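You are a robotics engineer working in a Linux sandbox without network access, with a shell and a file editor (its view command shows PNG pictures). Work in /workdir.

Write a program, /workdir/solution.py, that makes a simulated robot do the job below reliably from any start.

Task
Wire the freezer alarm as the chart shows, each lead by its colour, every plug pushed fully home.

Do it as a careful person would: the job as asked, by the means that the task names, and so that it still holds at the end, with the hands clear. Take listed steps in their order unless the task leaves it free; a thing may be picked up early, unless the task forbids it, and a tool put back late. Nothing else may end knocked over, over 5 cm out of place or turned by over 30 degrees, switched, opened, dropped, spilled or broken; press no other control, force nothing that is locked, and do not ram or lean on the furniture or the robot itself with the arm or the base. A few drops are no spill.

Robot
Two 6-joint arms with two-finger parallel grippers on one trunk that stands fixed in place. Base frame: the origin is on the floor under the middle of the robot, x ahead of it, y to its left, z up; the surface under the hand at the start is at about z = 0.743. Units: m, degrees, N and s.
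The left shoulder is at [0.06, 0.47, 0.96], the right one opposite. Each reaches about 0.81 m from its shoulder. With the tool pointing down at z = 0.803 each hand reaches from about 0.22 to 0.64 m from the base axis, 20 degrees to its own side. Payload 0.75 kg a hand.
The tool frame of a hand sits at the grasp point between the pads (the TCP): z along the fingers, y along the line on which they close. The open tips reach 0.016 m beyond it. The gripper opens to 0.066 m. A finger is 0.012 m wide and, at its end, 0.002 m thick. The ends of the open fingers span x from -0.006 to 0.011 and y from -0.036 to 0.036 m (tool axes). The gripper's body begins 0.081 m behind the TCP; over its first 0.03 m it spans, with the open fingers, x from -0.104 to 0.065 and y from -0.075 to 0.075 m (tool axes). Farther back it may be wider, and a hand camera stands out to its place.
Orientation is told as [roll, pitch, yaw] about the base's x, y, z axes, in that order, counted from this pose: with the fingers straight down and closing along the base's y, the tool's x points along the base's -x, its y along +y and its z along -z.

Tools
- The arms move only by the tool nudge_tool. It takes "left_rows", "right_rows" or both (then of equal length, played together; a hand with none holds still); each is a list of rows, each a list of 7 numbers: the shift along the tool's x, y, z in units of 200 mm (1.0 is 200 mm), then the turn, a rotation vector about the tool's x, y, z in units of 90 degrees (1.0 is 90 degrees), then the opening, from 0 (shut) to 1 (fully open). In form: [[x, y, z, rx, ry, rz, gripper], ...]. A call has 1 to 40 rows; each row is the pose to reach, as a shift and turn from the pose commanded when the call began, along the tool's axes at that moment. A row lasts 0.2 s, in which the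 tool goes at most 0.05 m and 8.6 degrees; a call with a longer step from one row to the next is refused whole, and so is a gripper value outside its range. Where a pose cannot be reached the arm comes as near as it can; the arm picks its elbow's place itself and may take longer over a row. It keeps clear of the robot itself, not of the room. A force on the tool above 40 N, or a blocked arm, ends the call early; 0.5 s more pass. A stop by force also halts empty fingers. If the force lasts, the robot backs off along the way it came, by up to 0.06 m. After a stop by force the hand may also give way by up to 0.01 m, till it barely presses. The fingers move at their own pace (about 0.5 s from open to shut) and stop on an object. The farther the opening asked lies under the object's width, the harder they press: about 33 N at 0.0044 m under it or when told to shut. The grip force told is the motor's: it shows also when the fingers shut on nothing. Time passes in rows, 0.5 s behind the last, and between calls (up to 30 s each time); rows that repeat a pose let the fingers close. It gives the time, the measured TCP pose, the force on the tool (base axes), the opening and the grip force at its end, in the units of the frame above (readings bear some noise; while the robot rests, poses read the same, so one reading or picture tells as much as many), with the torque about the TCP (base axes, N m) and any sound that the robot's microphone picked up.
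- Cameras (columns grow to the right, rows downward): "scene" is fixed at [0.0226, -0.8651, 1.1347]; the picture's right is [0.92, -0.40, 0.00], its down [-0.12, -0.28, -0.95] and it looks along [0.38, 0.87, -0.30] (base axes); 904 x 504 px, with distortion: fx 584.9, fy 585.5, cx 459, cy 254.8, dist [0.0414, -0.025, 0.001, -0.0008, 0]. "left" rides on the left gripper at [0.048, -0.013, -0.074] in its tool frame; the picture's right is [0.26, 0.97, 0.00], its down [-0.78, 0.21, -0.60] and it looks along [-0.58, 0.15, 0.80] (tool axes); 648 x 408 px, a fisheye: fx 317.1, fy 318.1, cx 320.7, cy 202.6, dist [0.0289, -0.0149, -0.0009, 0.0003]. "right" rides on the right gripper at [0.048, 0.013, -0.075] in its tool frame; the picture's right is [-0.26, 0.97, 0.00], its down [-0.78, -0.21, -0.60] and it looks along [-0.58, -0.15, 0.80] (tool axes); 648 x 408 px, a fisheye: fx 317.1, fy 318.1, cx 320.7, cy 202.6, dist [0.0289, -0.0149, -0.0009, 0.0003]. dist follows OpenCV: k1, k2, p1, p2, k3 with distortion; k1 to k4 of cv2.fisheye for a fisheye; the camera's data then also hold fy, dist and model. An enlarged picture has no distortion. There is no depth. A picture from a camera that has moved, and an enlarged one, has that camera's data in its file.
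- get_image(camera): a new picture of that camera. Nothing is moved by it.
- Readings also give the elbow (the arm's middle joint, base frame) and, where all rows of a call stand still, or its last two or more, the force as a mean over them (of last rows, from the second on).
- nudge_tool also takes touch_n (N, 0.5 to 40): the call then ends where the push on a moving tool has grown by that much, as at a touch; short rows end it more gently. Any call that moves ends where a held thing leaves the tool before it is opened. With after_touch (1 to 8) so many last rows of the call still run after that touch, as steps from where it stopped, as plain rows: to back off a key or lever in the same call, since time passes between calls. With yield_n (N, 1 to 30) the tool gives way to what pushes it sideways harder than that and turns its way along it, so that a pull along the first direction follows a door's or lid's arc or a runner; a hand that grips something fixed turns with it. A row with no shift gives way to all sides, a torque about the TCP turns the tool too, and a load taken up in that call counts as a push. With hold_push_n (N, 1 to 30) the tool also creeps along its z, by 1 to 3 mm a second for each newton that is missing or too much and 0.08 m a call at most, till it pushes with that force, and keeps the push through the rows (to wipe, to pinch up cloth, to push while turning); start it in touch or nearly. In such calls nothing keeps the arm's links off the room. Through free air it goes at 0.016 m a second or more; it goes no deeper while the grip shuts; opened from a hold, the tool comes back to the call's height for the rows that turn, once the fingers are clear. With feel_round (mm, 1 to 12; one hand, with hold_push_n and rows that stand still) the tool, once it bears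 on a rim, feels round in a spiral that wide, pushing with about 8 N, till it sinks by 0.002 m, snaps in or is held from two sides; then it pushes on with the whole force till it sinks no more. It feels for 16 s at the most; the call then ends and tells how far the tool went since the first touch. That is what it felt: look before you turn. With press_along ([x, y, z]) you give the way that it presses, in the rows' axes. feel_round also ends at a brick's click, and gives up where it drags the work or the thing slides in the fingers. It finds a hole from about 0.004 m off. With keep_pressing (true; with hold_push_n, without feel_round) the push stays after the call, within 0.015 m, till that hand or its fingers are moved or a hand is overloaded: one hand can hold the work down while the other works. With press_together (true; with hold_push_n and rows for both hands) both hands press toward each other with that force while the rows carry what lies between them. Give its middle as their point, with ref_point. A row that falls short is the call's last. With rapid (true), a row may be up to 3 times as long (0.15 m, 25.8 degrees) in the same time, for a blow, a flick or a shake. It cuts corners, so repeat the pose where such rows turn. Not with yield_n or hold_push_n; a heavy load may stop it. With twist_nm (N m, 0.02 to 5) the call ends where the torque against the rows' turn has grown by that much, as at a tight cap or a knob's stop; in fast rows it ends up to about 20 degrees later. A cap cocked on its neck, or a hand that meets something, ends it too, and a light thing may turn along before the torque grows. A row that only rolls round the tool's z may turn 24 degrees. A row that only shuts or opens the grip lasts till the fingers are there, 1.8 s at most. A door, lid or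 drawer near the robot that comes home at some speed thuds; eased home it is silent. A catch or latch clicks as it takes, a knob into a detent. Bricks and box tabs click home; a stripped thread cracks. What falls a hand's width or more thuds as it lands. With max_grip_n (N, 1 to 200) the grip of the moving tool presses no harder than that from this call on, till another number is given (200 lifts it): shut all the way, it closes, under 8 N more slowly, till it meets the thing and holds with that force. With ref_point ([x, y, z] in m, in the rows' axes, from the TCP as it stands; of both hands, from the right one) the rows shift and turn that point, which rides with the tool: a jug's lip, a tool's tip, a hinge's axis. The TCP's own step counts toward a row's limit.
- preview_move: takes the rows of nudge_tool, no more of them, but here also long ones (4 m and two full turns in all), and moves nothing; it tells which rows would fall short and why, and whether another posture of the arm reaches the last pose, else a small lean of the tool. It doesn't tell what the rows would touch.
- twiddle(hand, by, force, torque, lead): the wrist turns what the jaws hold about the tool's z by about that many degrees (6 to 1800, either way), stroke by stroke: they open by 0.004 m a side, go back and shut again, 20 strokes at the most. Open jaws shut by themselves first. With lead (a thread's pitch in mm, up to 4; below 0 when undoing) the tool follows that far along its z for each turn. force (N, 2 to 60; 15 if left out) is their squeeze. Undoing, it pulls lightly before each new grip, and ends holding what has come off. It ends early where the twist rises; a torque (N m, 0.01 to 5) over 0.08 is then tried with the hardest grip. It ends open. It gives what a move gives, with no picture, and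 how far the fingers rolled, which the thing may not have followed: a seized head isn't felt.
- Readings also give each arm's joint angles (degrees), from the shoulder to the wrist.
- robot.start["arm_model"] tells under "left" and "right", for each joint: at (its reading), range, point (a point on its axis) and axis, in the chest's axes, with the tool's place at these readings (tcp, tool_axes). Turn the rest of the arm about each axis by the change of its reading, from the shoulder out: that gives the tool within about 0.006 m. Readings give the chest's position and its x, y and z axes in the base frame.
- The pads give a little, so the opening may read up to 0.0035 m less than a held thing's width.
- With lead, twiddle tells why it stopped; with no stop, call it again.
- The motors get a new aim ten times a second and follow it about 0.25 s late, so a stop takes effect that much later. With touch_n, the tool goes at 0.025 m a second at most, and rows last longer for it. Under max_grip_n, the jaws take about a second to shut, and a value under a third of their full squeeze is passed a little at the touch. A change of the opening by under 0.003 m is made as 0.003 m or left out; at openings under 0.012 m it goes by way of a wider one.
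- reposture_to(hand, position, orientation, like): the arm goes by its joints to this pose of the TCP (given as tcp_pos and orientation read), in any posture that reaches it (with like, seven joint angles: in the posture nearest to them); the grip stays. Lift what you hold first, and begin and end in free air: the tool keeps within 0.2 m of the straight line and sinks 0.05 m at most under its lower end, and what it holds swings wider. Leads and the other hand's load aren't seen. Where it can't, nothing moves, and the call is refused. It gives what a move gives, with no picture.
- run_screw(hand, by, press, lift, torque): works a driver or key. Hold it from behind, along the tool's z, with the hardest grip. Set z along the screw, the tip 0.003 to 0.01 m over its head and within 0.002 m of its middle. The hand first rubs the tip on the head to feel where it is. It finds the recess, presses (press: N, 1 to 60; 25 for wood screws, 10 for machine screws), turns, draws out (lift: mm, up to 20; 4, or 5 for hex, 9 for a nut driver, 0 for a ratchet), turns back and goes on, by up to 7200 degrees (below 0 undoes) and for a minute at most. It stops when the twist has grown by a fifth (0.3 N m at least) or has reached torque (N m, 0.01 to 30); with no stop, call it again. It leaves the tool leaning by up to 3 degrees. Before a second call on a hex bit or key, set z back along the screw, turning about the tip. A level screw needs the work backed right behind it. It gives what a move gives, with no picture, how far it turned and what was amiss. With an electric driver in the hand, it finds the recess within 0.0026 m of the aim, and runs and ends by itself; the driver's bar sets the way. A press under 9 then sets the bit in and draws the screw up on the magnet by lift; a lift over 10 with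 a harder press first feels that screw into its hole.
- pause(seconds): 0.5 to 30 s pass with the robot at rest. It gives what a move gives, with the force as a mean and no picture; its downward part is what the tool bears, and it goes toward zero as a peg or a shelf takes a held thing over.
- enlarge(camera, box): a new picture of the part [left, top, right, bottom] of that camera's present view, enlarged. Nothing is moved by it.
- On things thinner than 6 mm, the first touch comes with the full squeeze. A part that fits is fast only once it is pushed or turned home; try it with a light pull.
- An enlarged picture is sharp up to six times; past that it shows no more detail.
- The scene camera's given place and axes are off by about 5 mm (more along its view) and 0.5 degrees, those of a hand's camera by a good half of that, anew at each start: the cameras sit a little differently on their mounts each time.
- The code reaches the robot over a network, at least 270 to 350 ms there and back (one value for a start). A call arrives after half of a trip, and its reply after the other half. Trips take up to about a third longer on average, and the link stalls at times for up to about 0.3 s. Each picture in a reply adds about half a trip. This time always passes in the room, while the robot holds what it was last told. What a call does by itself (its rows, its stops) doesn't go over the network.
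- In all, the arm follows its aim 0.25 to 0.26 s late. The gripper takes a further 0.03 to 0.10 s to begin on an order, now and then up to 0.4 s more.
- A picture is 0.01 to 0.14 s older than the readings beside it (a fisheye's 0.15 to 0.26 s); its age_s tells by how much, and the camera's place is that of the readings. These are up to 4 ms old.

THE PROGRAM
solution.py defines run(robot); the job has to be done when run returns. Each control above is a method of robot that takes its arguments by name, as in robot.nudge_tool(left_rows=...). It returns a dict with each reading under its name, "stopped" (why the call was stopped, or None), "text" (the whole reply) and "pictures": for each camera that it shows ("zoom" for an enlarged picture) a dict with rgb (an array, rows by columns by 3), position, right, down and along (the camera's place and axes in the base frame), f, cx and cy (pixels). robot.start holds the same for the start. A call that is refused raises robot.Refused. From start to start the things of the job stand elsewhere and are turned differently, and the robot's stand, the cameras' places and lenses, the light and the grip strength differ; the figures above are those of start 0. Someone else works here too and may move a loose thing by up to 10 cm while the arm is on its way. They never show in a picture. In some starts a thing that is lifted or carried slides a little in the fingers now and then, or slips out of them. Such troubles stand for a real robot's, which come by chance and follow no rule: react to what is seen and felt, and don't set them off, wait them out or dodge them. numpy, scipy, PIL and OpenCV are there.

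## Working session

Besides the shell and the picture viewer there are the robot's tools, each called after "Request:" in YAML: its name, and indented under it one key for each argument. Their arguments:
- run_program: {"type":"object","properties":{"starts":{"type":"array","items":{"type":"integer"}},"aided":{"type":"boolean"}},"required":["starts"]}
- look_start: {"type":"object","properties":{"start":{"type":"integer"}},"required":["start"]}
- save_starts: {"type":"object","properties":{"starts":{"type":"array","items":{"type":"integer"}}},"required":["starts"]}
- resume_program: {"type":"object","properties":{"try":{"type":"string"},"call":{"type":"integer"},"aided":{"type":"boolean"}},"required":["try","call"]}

Start 0 reads:
time_s: 0.0
left_tcp_pos: [0.2687, 0.1067, 1.0837]
left_orientation: [0.8, 0.4, -0.2]
left_contact_force: [-0.7, -0.4, 0.1]
left_torque: [0.01, -0.01, 0.01]
left_gripper_width: 0.066
left_grasp_force: 0.0
left_joint angles: [60.1, 13.0, 0.0, 68.5, 0.0, 99.4, 59.9]
left_elbow: [0.123, 0.3609, 1.239]
right_tcp_pos: [0.3277, -0.1294, 1.006]
right_orientation: [-0.7, 0.5, 0.2]
right_contact_force: [-0.3, 0.0, -0.2]
right_torque: [0.01, 0.01, -0.01]
right_gripper_width: 0.066
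right_grasp_force: 0.1
right_joint angles: [51.9, 15.5, 0.0, 79.7, 0.0, 85.7, 51.6]
right_elbow: [0.1449, -0.3619, 1.2329]
chest position: [0.0, 0.0001, 0.9599]
chest axes: [[1.0, -0.0004, 0.0], [0.0004, 1.0, 0.0], [0.0, 0.0, 1.0]]
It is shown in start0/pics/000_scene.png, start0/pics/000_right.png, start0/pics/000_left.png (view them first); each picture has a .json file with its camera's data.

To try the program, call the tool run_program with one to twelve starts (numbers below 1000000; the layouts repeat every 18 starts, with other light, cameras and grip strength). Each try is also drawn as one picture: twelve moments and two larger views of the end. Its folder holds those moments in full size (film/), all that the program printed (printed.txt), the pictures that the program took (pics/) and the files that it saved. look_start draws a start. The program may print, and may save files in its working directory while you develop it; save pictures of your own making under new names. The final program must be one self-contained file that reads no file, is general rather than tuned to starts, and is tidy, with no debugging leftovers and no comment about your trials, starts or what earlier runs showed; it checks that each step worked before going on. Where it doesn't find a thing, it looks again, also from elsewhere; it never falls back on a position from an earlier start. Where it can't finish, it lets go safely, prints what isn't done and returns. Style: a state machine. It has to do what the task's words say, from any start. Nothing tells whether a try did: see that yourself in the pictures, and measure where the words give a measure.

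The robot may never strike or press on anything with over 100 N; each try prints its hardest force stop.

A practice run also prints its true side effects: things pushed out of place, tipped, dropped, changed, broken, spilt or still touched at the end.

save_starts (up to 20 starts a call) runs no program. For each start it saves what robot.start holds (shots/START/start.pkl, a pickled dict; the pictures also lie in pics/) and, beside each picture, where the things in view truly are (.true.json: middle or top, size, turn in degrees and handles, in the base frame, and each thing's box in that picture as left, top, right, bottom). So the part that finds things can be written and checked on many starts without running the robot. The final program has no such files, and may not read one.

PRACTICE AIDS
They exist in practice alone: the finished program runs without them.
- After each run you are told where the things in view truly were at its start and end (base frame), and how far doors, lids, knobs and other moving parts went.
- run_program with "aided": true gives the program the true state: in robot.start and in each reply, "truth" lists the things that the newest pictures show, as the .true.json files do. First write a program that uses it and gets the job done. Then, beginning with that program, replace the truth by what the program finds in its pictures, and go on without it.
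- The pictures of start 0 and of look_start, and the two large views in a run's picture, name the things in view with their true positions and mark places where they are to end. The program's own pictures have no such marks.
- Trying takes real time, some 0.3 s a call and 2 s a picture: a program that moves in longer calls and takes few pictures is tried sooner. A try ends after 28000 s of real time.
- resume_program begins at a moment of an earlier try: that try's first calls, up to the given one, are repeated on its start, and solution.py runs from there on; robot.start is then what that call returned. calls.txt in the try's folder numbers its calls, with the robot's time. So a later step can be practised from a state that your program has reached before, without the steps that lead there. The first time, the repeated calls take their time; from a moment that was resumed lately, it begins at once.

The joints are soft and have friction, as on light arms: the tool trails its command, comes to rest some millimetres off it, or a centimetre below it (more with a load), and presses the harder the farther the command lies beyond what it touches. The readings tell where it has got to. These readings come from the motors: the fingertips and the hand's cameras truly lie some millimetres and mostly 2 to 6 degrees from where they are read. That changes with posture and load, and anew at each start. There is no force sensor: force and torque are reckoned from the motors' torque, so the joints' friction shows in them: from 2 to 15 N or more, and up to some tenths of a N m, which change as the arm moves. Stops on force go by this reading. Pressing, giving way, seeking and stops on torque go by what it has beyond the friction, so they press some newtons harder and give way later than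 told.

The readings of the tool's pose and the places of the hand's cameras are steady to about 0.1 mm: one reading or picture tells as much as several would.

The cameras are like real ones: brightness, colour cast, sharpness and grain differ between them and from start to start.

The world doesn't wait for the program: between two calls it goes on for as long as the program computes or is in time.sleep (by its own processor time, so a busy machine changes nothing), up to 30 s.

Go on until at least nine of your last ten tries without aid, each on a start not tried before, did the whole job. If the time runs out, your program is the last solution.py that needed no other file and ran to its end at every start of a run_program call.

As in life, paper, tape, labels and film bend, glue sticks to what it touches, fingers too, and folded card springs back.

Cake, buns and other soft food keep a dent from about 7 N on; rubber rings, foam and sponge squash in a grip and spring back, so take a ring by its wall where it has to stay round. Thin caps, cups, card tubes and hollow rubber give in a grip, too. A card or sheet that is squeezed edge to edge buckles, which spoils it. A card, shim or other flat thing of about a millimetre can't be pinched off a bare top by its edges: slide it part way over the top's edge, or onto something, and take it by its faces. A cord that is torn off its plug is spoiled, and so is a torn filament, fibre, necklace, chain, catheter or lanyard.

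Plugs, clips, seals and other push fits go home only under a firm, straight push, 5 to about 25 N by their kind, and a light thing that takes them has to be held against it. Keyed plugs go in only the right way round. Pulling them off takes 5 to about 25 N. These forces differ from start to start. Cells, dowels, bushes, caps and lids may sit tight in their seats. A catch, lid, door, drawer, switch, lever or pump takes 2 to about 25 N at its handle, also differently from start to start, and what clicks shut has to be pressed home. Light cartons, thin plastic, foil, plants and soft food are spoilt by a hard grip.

```bash
cd /workdir; ls -laR . | head -50; cat start0/pics/*.json; nproc; python3 -c "import cv2, scipy, numpy; print(cv2.__version__, scipy.__version__, numpy.__version__)"
```

```text
.:
total 16
drwxr-xr-x  4 agent agent 4096 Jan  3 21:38 .
drwxr-xr-x 22 root  root  4096 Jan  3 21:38 ..
drwxr-xr-x  2 agent agent 4096 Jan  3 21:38 pics
drwxr-xr-x  3 agent agent 4096 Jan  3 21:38 start0

./pics:
total 8
drwxr-xr-x 2 agent agent 4096 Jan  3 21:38 .
drwxr-xr-x 4 agent agent 4096 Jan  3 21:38 ..

./start0:
total 12
drwxr-xr-x 3 agent agent 4096 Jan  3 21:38 .
drwxr-xr-x 4 agent agent 4096 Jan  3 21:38 ..
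drwxr-xr-x 2 agent agent 4096 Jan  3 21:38 pics

./start0/pics:
total 1324
drwxr-xr-x 2 agent agent   4096 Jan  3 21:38 .
drwxr-xr-x 3 agent agent   4096 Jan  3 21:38 ..
-rw-r--r-- 1 agent agent    273 Jan  1  1970 000_left.json
-rw-r--r-- 1 agent agent 413205 Jan  1  1970 000_left.png
-rw-r--r-- 1 agent agent    276 Jan  1  1970 000_right.json
-rw-r--r-- 1 agent agent 350157 Jan  1  1970 000_right.png
-rw-r--r-- 1 agent agent    275 Jan  1  1970 000_scene.json
-rw-r--r-- 1 agent agent 568426 Jan  1  1970 000_scene.png
{"position": [0.2221, 0.0928, 1.1584], "right": [-0.2522, 0.9675, 0.0141], "down": [0.7805, 0.1949, 0.594], "along": [0.5721, 0.1608, -0.8043], "f": 317.1, "cx": 320.7, "cy": 202.6, "fy": 318.1, "dist": [0.0289, -0.0149, -0.0009, 0.0003], "model": "fisheye", "age_s": 0.25}{"position": [0.2801, -0.116, 1.0805], "right": [0.2524, 0.9675, -0.0155], "down": [0.7813, -0.1945, 0.593], "along": [0.5707, -0.1618, -0.8051], "f": 317.1, "cx": 320.7, "cy": 202.6, "fy": 318.1, "dist": [0.0289, -0.0149, -0.0009, 0.0003], "model": "fisheye", "age_s": 0.183}{"position": [0.0226, -0.8651, 1.1347], "right": [0.917, -0.3989, 0.0], "down": [-0.1199, -0.2756, -0.9538], "along": [0.3805, 0.8746, -0.3005], "f": 584.9, "cx": 459.0, "cy": 254.8, "fy": 585.5, "dist": [0.0414, -0.025, 0.001, -0.0008, 0], "model": "radial", "age_s": 0.086}2
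4.12.0 1.16.1 2.3.5
```

View /workdir/start0/pics/000_scene.png

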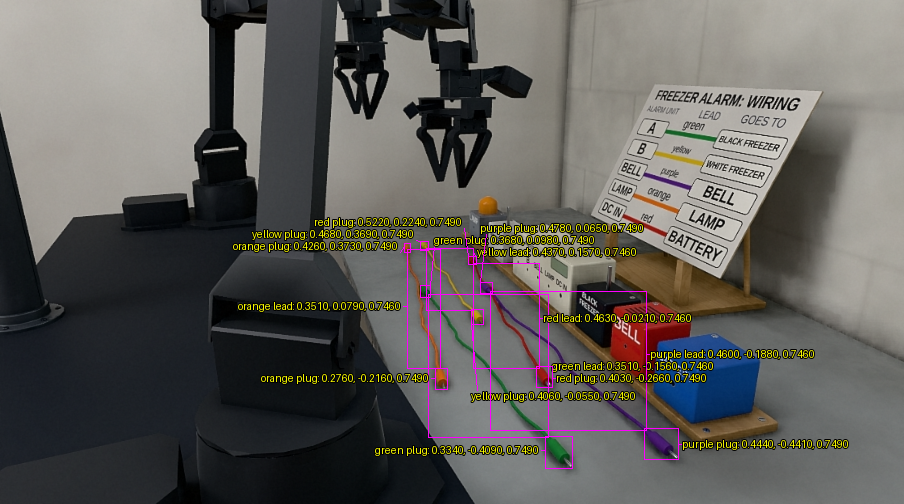

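View /workdir/start0/pics/000_right.png

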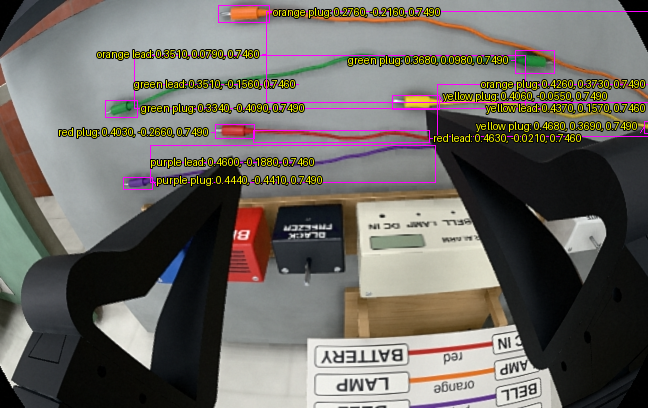

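View /workdir/start0/pics/000_left.png

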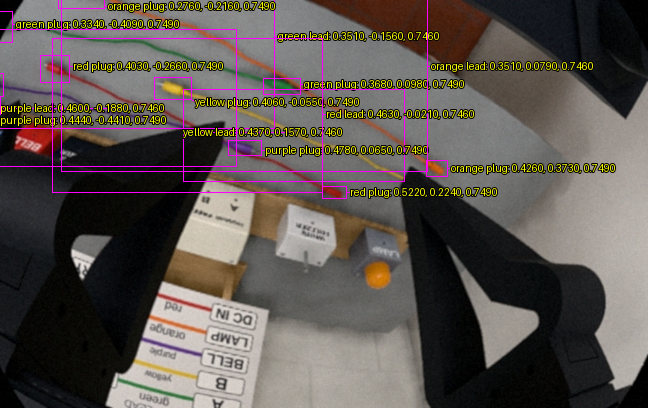

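Request:
save_starts:
  starts: [0,1,2,3,4,5,6,7,8,9,10,11,12,13,14,15,16,17]

```text
shots/0: start.pkl, pics/000_scene.true.json, pics/000_right.true.json, pics/000_left.true.json
shots/1: start.pkl, pics/000_scene.true.json, pics/000_right.true.json, pics/000_left.true.json
shots/2: start.pkl, pics/000_scene.true.json, pics/000_right.true.json, pics/000_left.true.json
shots/3: start.pkl, pics/000_scene.true.json, pics/000_right.true.json, pics/000_left.true.json
shots/4: start.pkl, pics/000_scene.true.json, pics/000_right.true.json, pics/000_left.true.json
shots/5: start.pkl, pics/000_scene.true.json, pics/000_right.true.json, pics/000_left.true.json
shots/6: start.pkl, pics/000_scene.true.json, pics/000_right.true.json, pics/000_left.true.json
shots/7: start.pkl, pics/000_scene.true.json, pics/000_right.true.json, pics/000_left.true.json
shots/8: start.pkl, pics/000_scene.true.json, pics/000_right.true.json, pics/000_left.true.json
shots/9: start.pkl, pics/000_scene.true.json, pics/000_right.true.json, pics/000_left.true.json
shots/10: start.pkl, pics/000_scene.true.json, pics/000_right.true.json, pics/000_left.true.json
shots/11: start.pkl, pics/000_scene.true.json, pics/000_right.true.json, pics/000_left.true.json
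shots/12: start.pkl, pics/000_scene.true.json, pics/000_right.true.json, pics/000_left.true.json
shots/13: start.pkl, pics/000_scene.true.json, pics/000_right.true.json, pics/000_left.true.json
shots/14: start.pkl, pics/000_scene.true.json, pics/000_right.true.json, pics/000_left.true.json
shots/15: start.pkl, pics/000_scene.true.json, pics/000_right.true.json, pics/000_left.true.json
shots/16: start.pkl, pics/000_scene.true.json, pics/000_right.true.json, pics/000_left.true.json
shots/17: start.pkl, pics/000_scene.true.json, pics/000_right.true.json, pics/000_left.true.json
```

```bash
cd /workdir; ls shots/0 shots/0/pics; cat shots/0/pics/000_scene.true.json; echo; python3 -c "
import pickle
d=pickle.load(open('shots/0/start.pkl','rb'))
for k,v in d.items():
    if k=='pictures':
        for c,p in v.items(): print(c,{a:(b if a!='rgb' else b.shape) for a,b in p.items()})
    else: print(k,':',v)
"
```

```text
shots/0:
pics
start.pkl

shots/0/pics:
000_left.json
000_left.png
000_left.true.json
000_right.json
000_right.png
000_right.true.json
000_scene.json
000_scene.png
000_scene.true.json
{"time_s": 0.0, "things": [{"name": "green lead", "centre": [0.351, -0.156, 0.746], "corners": [[0.336, -0.385, 0.749], [0.367, 0.074, 0.749], [0.367, 0.074, 0.749], [0.336, -0.385, 0.749]], "top_z": 0.75, "box": [428, 294, 548, 437]}, {"name": "green plug", "centre": [0.368, 0.098, 0.749], "size": [0.013, 0.013, 0.052], "yaw": -4.0, "tilt": 90, "foot_top_z": [0.742, 0.757], "box": [420, 285, 430, 297]}, {"name": "green plug", "centre": [0.334, -0.409, 0.749], "size": [0.013, 0.013, 0.052], "yaw": 176.0, "tilt": 90, "foot_top_z": [0.742, 0.757], "box": [545, 436, 572, 468]}, {"name": "yellow lead", "centre": [0.437, 0.157, 0.746], "corners": [[0.465, 0.345, 0.749], [0.465, 0.345, 0.749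], [0.409, -0.031, 0.749], [0.409, -0.031, 0.749]], "top_z": 0.75, "box": [426, 248, 473, 310]}, {"name": "yellow plug", "centre": [0.468, 0.369, 0.749], "size": [0.013, 0.013, 0.052], "yaw": -8.0, "tilt": 90, "foot_top_z": [0.743, 0.756], "box": [420, 241, 428, 250]}, {"name": "yellow plug", "centre": [0.406, -0.055, 0.749], "size": [0.013, 0.013, 0.052], "yaw": 172.0, "tilt": 90, "foot_top_z": [0.743, 0.756], "box": [471, 309, 483, 324]}, {"name": "purple lead", "centre": [0.46, -0.188, 0.746], "corners": [[0.446, -0.417, 0.749], [0.476, 0.042, 0.749], [0.476, 0.042, 0.749], [0.446, -0.417, 0.749]], "top_z": 0.75, "box": [490, 291, 646, 430]}, {"name": "purple plug", "centre": [0.478, 0.065, 0.749], "size": [0.013, 0.013, 0.052], "yaw": -4.0, "tilt": 90, "foot_top_z": [0.742, 0.757], "box": [480, 282, 492, 293]}, {"name": "purple plug", "centre": [0.444, -0.441, 0.749], "size": [0.013, 0.013, 0.052], "yaw": 176.0, "tilt": 90, "foot_top_z": [0.742, 0.757], "box": [644, 428, 678, 459]}, {"name": "orange lead", "centre": [0.351, 0.079, 0.746], "corners": [[0.42, 0.35, 0.749], [0.42, 0.35, 0.749], [0.282, -0.193, 0.749], [0.282, -0.193, 0.749]], "top_z": 0.75, "box": [407, 249, 440, 368]}, {"name": "orange plug", "centre": [0.426, 0.373, 0.749], "size": [0.013, 0.013, 0.052], "yaw": -14.0, "tilt": 90, "foot_top_z": [0.743, 0.756], "box": [404, 243, 410, 252]}, {"name": "orange plug", "centre": [0.276, -0.216, 0.749], "size": [0.013, 0.013, 0.052], "yaw": 166.0, "tilt": 90, "foot_top_z": [0.743, 0.756], "box": [435, 368, 447, 389]}, {"name": "red lead", "centre": [0.463, -0.021, 0.746], "corners": [[0.517, 0.202, 0.749], [0.517, 0.202, 0.749], [0.408, -0.244, 0.749], [0.408, -0.244, 0.749]], "top_z": 0.75, "box": [473, 263, 539, 368]}, {"name": "red plug", "centre": [0.522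, 0.224, 0.749], "size": [0.013, 0.013, 0.048], "yaw": -14.0, "tilt": 90, "foot_top_z": [0.743, 0.756], "box": [468, 256, 476, 264]}, {"name": "red plug", "centre": [0.403, -0.266, 0.749], "size": [0.013, 0.013, 0.048], "yaw": 166.0, "tilt": 90, "foot_top_z": [0.743, 0.756], "box": [536, 366, 552, 387]}]}
stopped : None
text : time_s: 0.0
left_tcp_pos: [0.2687, 0.1067, 1.0837]
left_orientation: [0.8, 0.4, -0.2]
left_contact_force: [-0.7, -0.4, 0.1]
left_torque: [0.01, -0.01, 0.01]
left_gripper_width: 0.066
left_grasp_force: 0.0
left_joint angles: [60.1, 13.0, 0.0, 68.5, 0.0, 99.4, 59.9]
left_elbow: [0.123, 0.3609, 1.239]
right_tcp_pos: [0.3277, -0.1294, 1.006]
right_orientation: [-0.7, 0.5, 0.2]
right_contact_force: [-0.3, 0.0, -0.2]
right_torque: [0.01, 0.01, -0.01]
right_gripper_width: 0.066
right_grasp_force: 0.1
right_joint angles: [51.9, 15.5, 0.0, 79.7, 0.0, 85.7, 51.6]
right_elbow: [0.1449, -0.3619, 1.2329]
chest position: [0.0, 0.0001, 0.9599]
chest axes: [[1.0, -0.0004, 0.0], [0.0004, 1.0, 0.0], [0.0, 0.0, 1.0]]
time_s : 0.0
left_tcp_pos : [0.2687, 0.1067, 1.0837]
left_orientation : [0.8, 0.4, -0.2]
left_contact_force : [-0.7, -0.4, 0.1]
left_torque : [0.01, -0.01, 0.01]
left_gripper_width : 0.066
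left_grasp_force : 0.0
left_joint angles : [60.1, 13.0, 0.0, 68.5, 0.0, 99.4, 59.9]
left_elbow : [0.123, 0.3609, 1.239]
right_tcp_pos : [0.3277, -0.1294, 1.006]
right_orientation : [-0.7, 0.5, 0.2]
right_contact_force : [-0.3, 0.0, -0.2]
right_torque : [0.01, 0.01, -0.01]
right_gripper_width : 0.066
right_grasp_force : 0.1
right_joint angles : [51.9, 15.5, 0.0, 79.7, 0.0, 85.7, 51.6]
right_elbow : [0.1449, -0.3619, 1.2329]
chest position : [0.0, 0.0001, 0.9599]
chest axes : [[1.0, -0.0004, 0.0], [0.0004, 1.0, 0.0], [0.0, 0.0, 1.0]]
scene {'position': array([ 0.0226, -0.8651,  1.1347]), 'right': array([ 0.917 , -0.3989,  0.    ]), 'down': array([-0.1199, -0.2756, -0.9538]), 'along': array([ 0.3805,  0.8746, -0.3005]), 'f': 584.9, 'cx': 459.0, 'cy': 254.8, 'fy': 585.5, 'dist': array([ 0.0414, -0.025 ,  0.001 , -0.0008,  0.    ]), 'model': 'radial', 'age_s': 0.086, 'rgb': (504, 904, 3)}
right {'position': array([ 0.2801, -0.116 ,  1.0805]), 'right': array([ 0.2524,  0.9675, -0.0155]), 'down': array([ 0.7813, -0.1945,  0.593 ]), 'along': array([ 0.5707, -0.1618, -0.8051]), 'f': 317.1, 'cx': 320.7, 'cy': 202.6, 'fy': 318.1, 'dist': array([ 0.0289, -0.0149, -0.0009,  0.0003]), 'model': 'fisheye', 'age_s': 0.183, 'rgb': (408, 648, 3)}
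left {'position': array([0.2221, 0.0928, 1.1584]), 'right': array([-0.2522,  0.9675,  0.0141]), 'down': array([0.7805, 0.1949, 0.594 ]), 'along': array([ 0.5721,  0.1608, -0.8043]), 'f': 317.1, 'cx': 320.7, 'cy': 202.6, 'fy': 318.1, 'dist': array([ 0.0289, -0.0149, -0.0009,  0.0003]), 'model': 'fisheye', 'age_s': 0.25, 'rgb': (408, 648, 3)}
arm_model : {'left': {'at': [60.14, 12.96, 0.0, 68.55, -0.04, 99.39, 59.87], 'range': [[-175.0, 175.0], [-104.0, 70.0], [0.0, 0.0], [2.0, 178.0], [-175.0, 175.0], [-105.0, 126.0], [-175.0, 175.0]], 'point': [[0.06, 0.47, -0.0481], [0.06, 0.47, 0.0], [0.06, 0.47, 0.0], [0.1224, 0.3613, 0.279], [0.2209, 0.1898, 0.3086], [0.2701, 0.104, 0.3234], [0.2694, 0.1055, 0.2186]], 'axis': [[0.0, 0.0, -1.0], [0.8672, 0.4979, 0.0], [0.0, 0.0, 0.0], [0.8672, 0.4979, 0.0], [-0.4924, 0.8577, -0.1478], [0.8672, 0.498, 0.0006], [0.0072, -0.0138, 0.9999]], 'slides': [False, False, False, False, False, False, False], 'tcp': [0.2687, 0.1068, 0.1236], 'tool_axes': [[-1.0, 0.0037, 0.0065], [0.0038, 0.9999, 0.0138], [-0.0064, 0.0138, -0.9999]]}, 'right': {'at': [51.86, 15.55, 0.0, 79.69, -0.05, 85.66, 51.61], 'range': [[-175.0, 175.0], [-104.0, 70.0], [0.0, 0.0], [2.0, 178.0], [-175.0, 175.0], [-105.0, 126.0], [-175.0, 175.0]], 'point': [[0.06, -0.47, -0.048], [0.06, -0.47, 0.0], [0.06, -0.47, 0.0], [0.1451, -0.3616, 0.2731], [0.2681, -0.205, 0.2548], [0.3296, -0.1266, 0.2457], [0.3286, -0.128, 0.141]], 'axis': [[0.0, 0.0, 1.0], [-0.7866, 0.6175, 0.0], [0.0, 0.0, 0.0], [-0.7866, 0.6175, 0.0], [0.6149, 0.7833, -0.0912], [-0.7866, 0.6175, -0.0008], [-0.009, -0.0127, -0.9999]], 'slides': [False, False, False, False, False, False, False], 'tcp': [0.3278, -0.1292, 0.046], 'tool_axes': [[-1.0, -0.0036, 0.0082], [-0.0037, 0.9999, -0.0127], [-0.0082, -0.0127, -0.9999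]]}}
```

```bash
cd /workdir; mkdir -p tmp; python3 -c "
import cv2,numpy as np
for k in range(3):
    ims=[cv2.imread(f'shots/{i}/pics/000_scene.png') for i in range(6*k,6*k+6)]
    cv2.imwrite(f'tmp/m{k}.png',np.vstack([np.hstack(ims[2*j:2*j+2]) for j in range(3)]))
"
```

```text
(no output)
```

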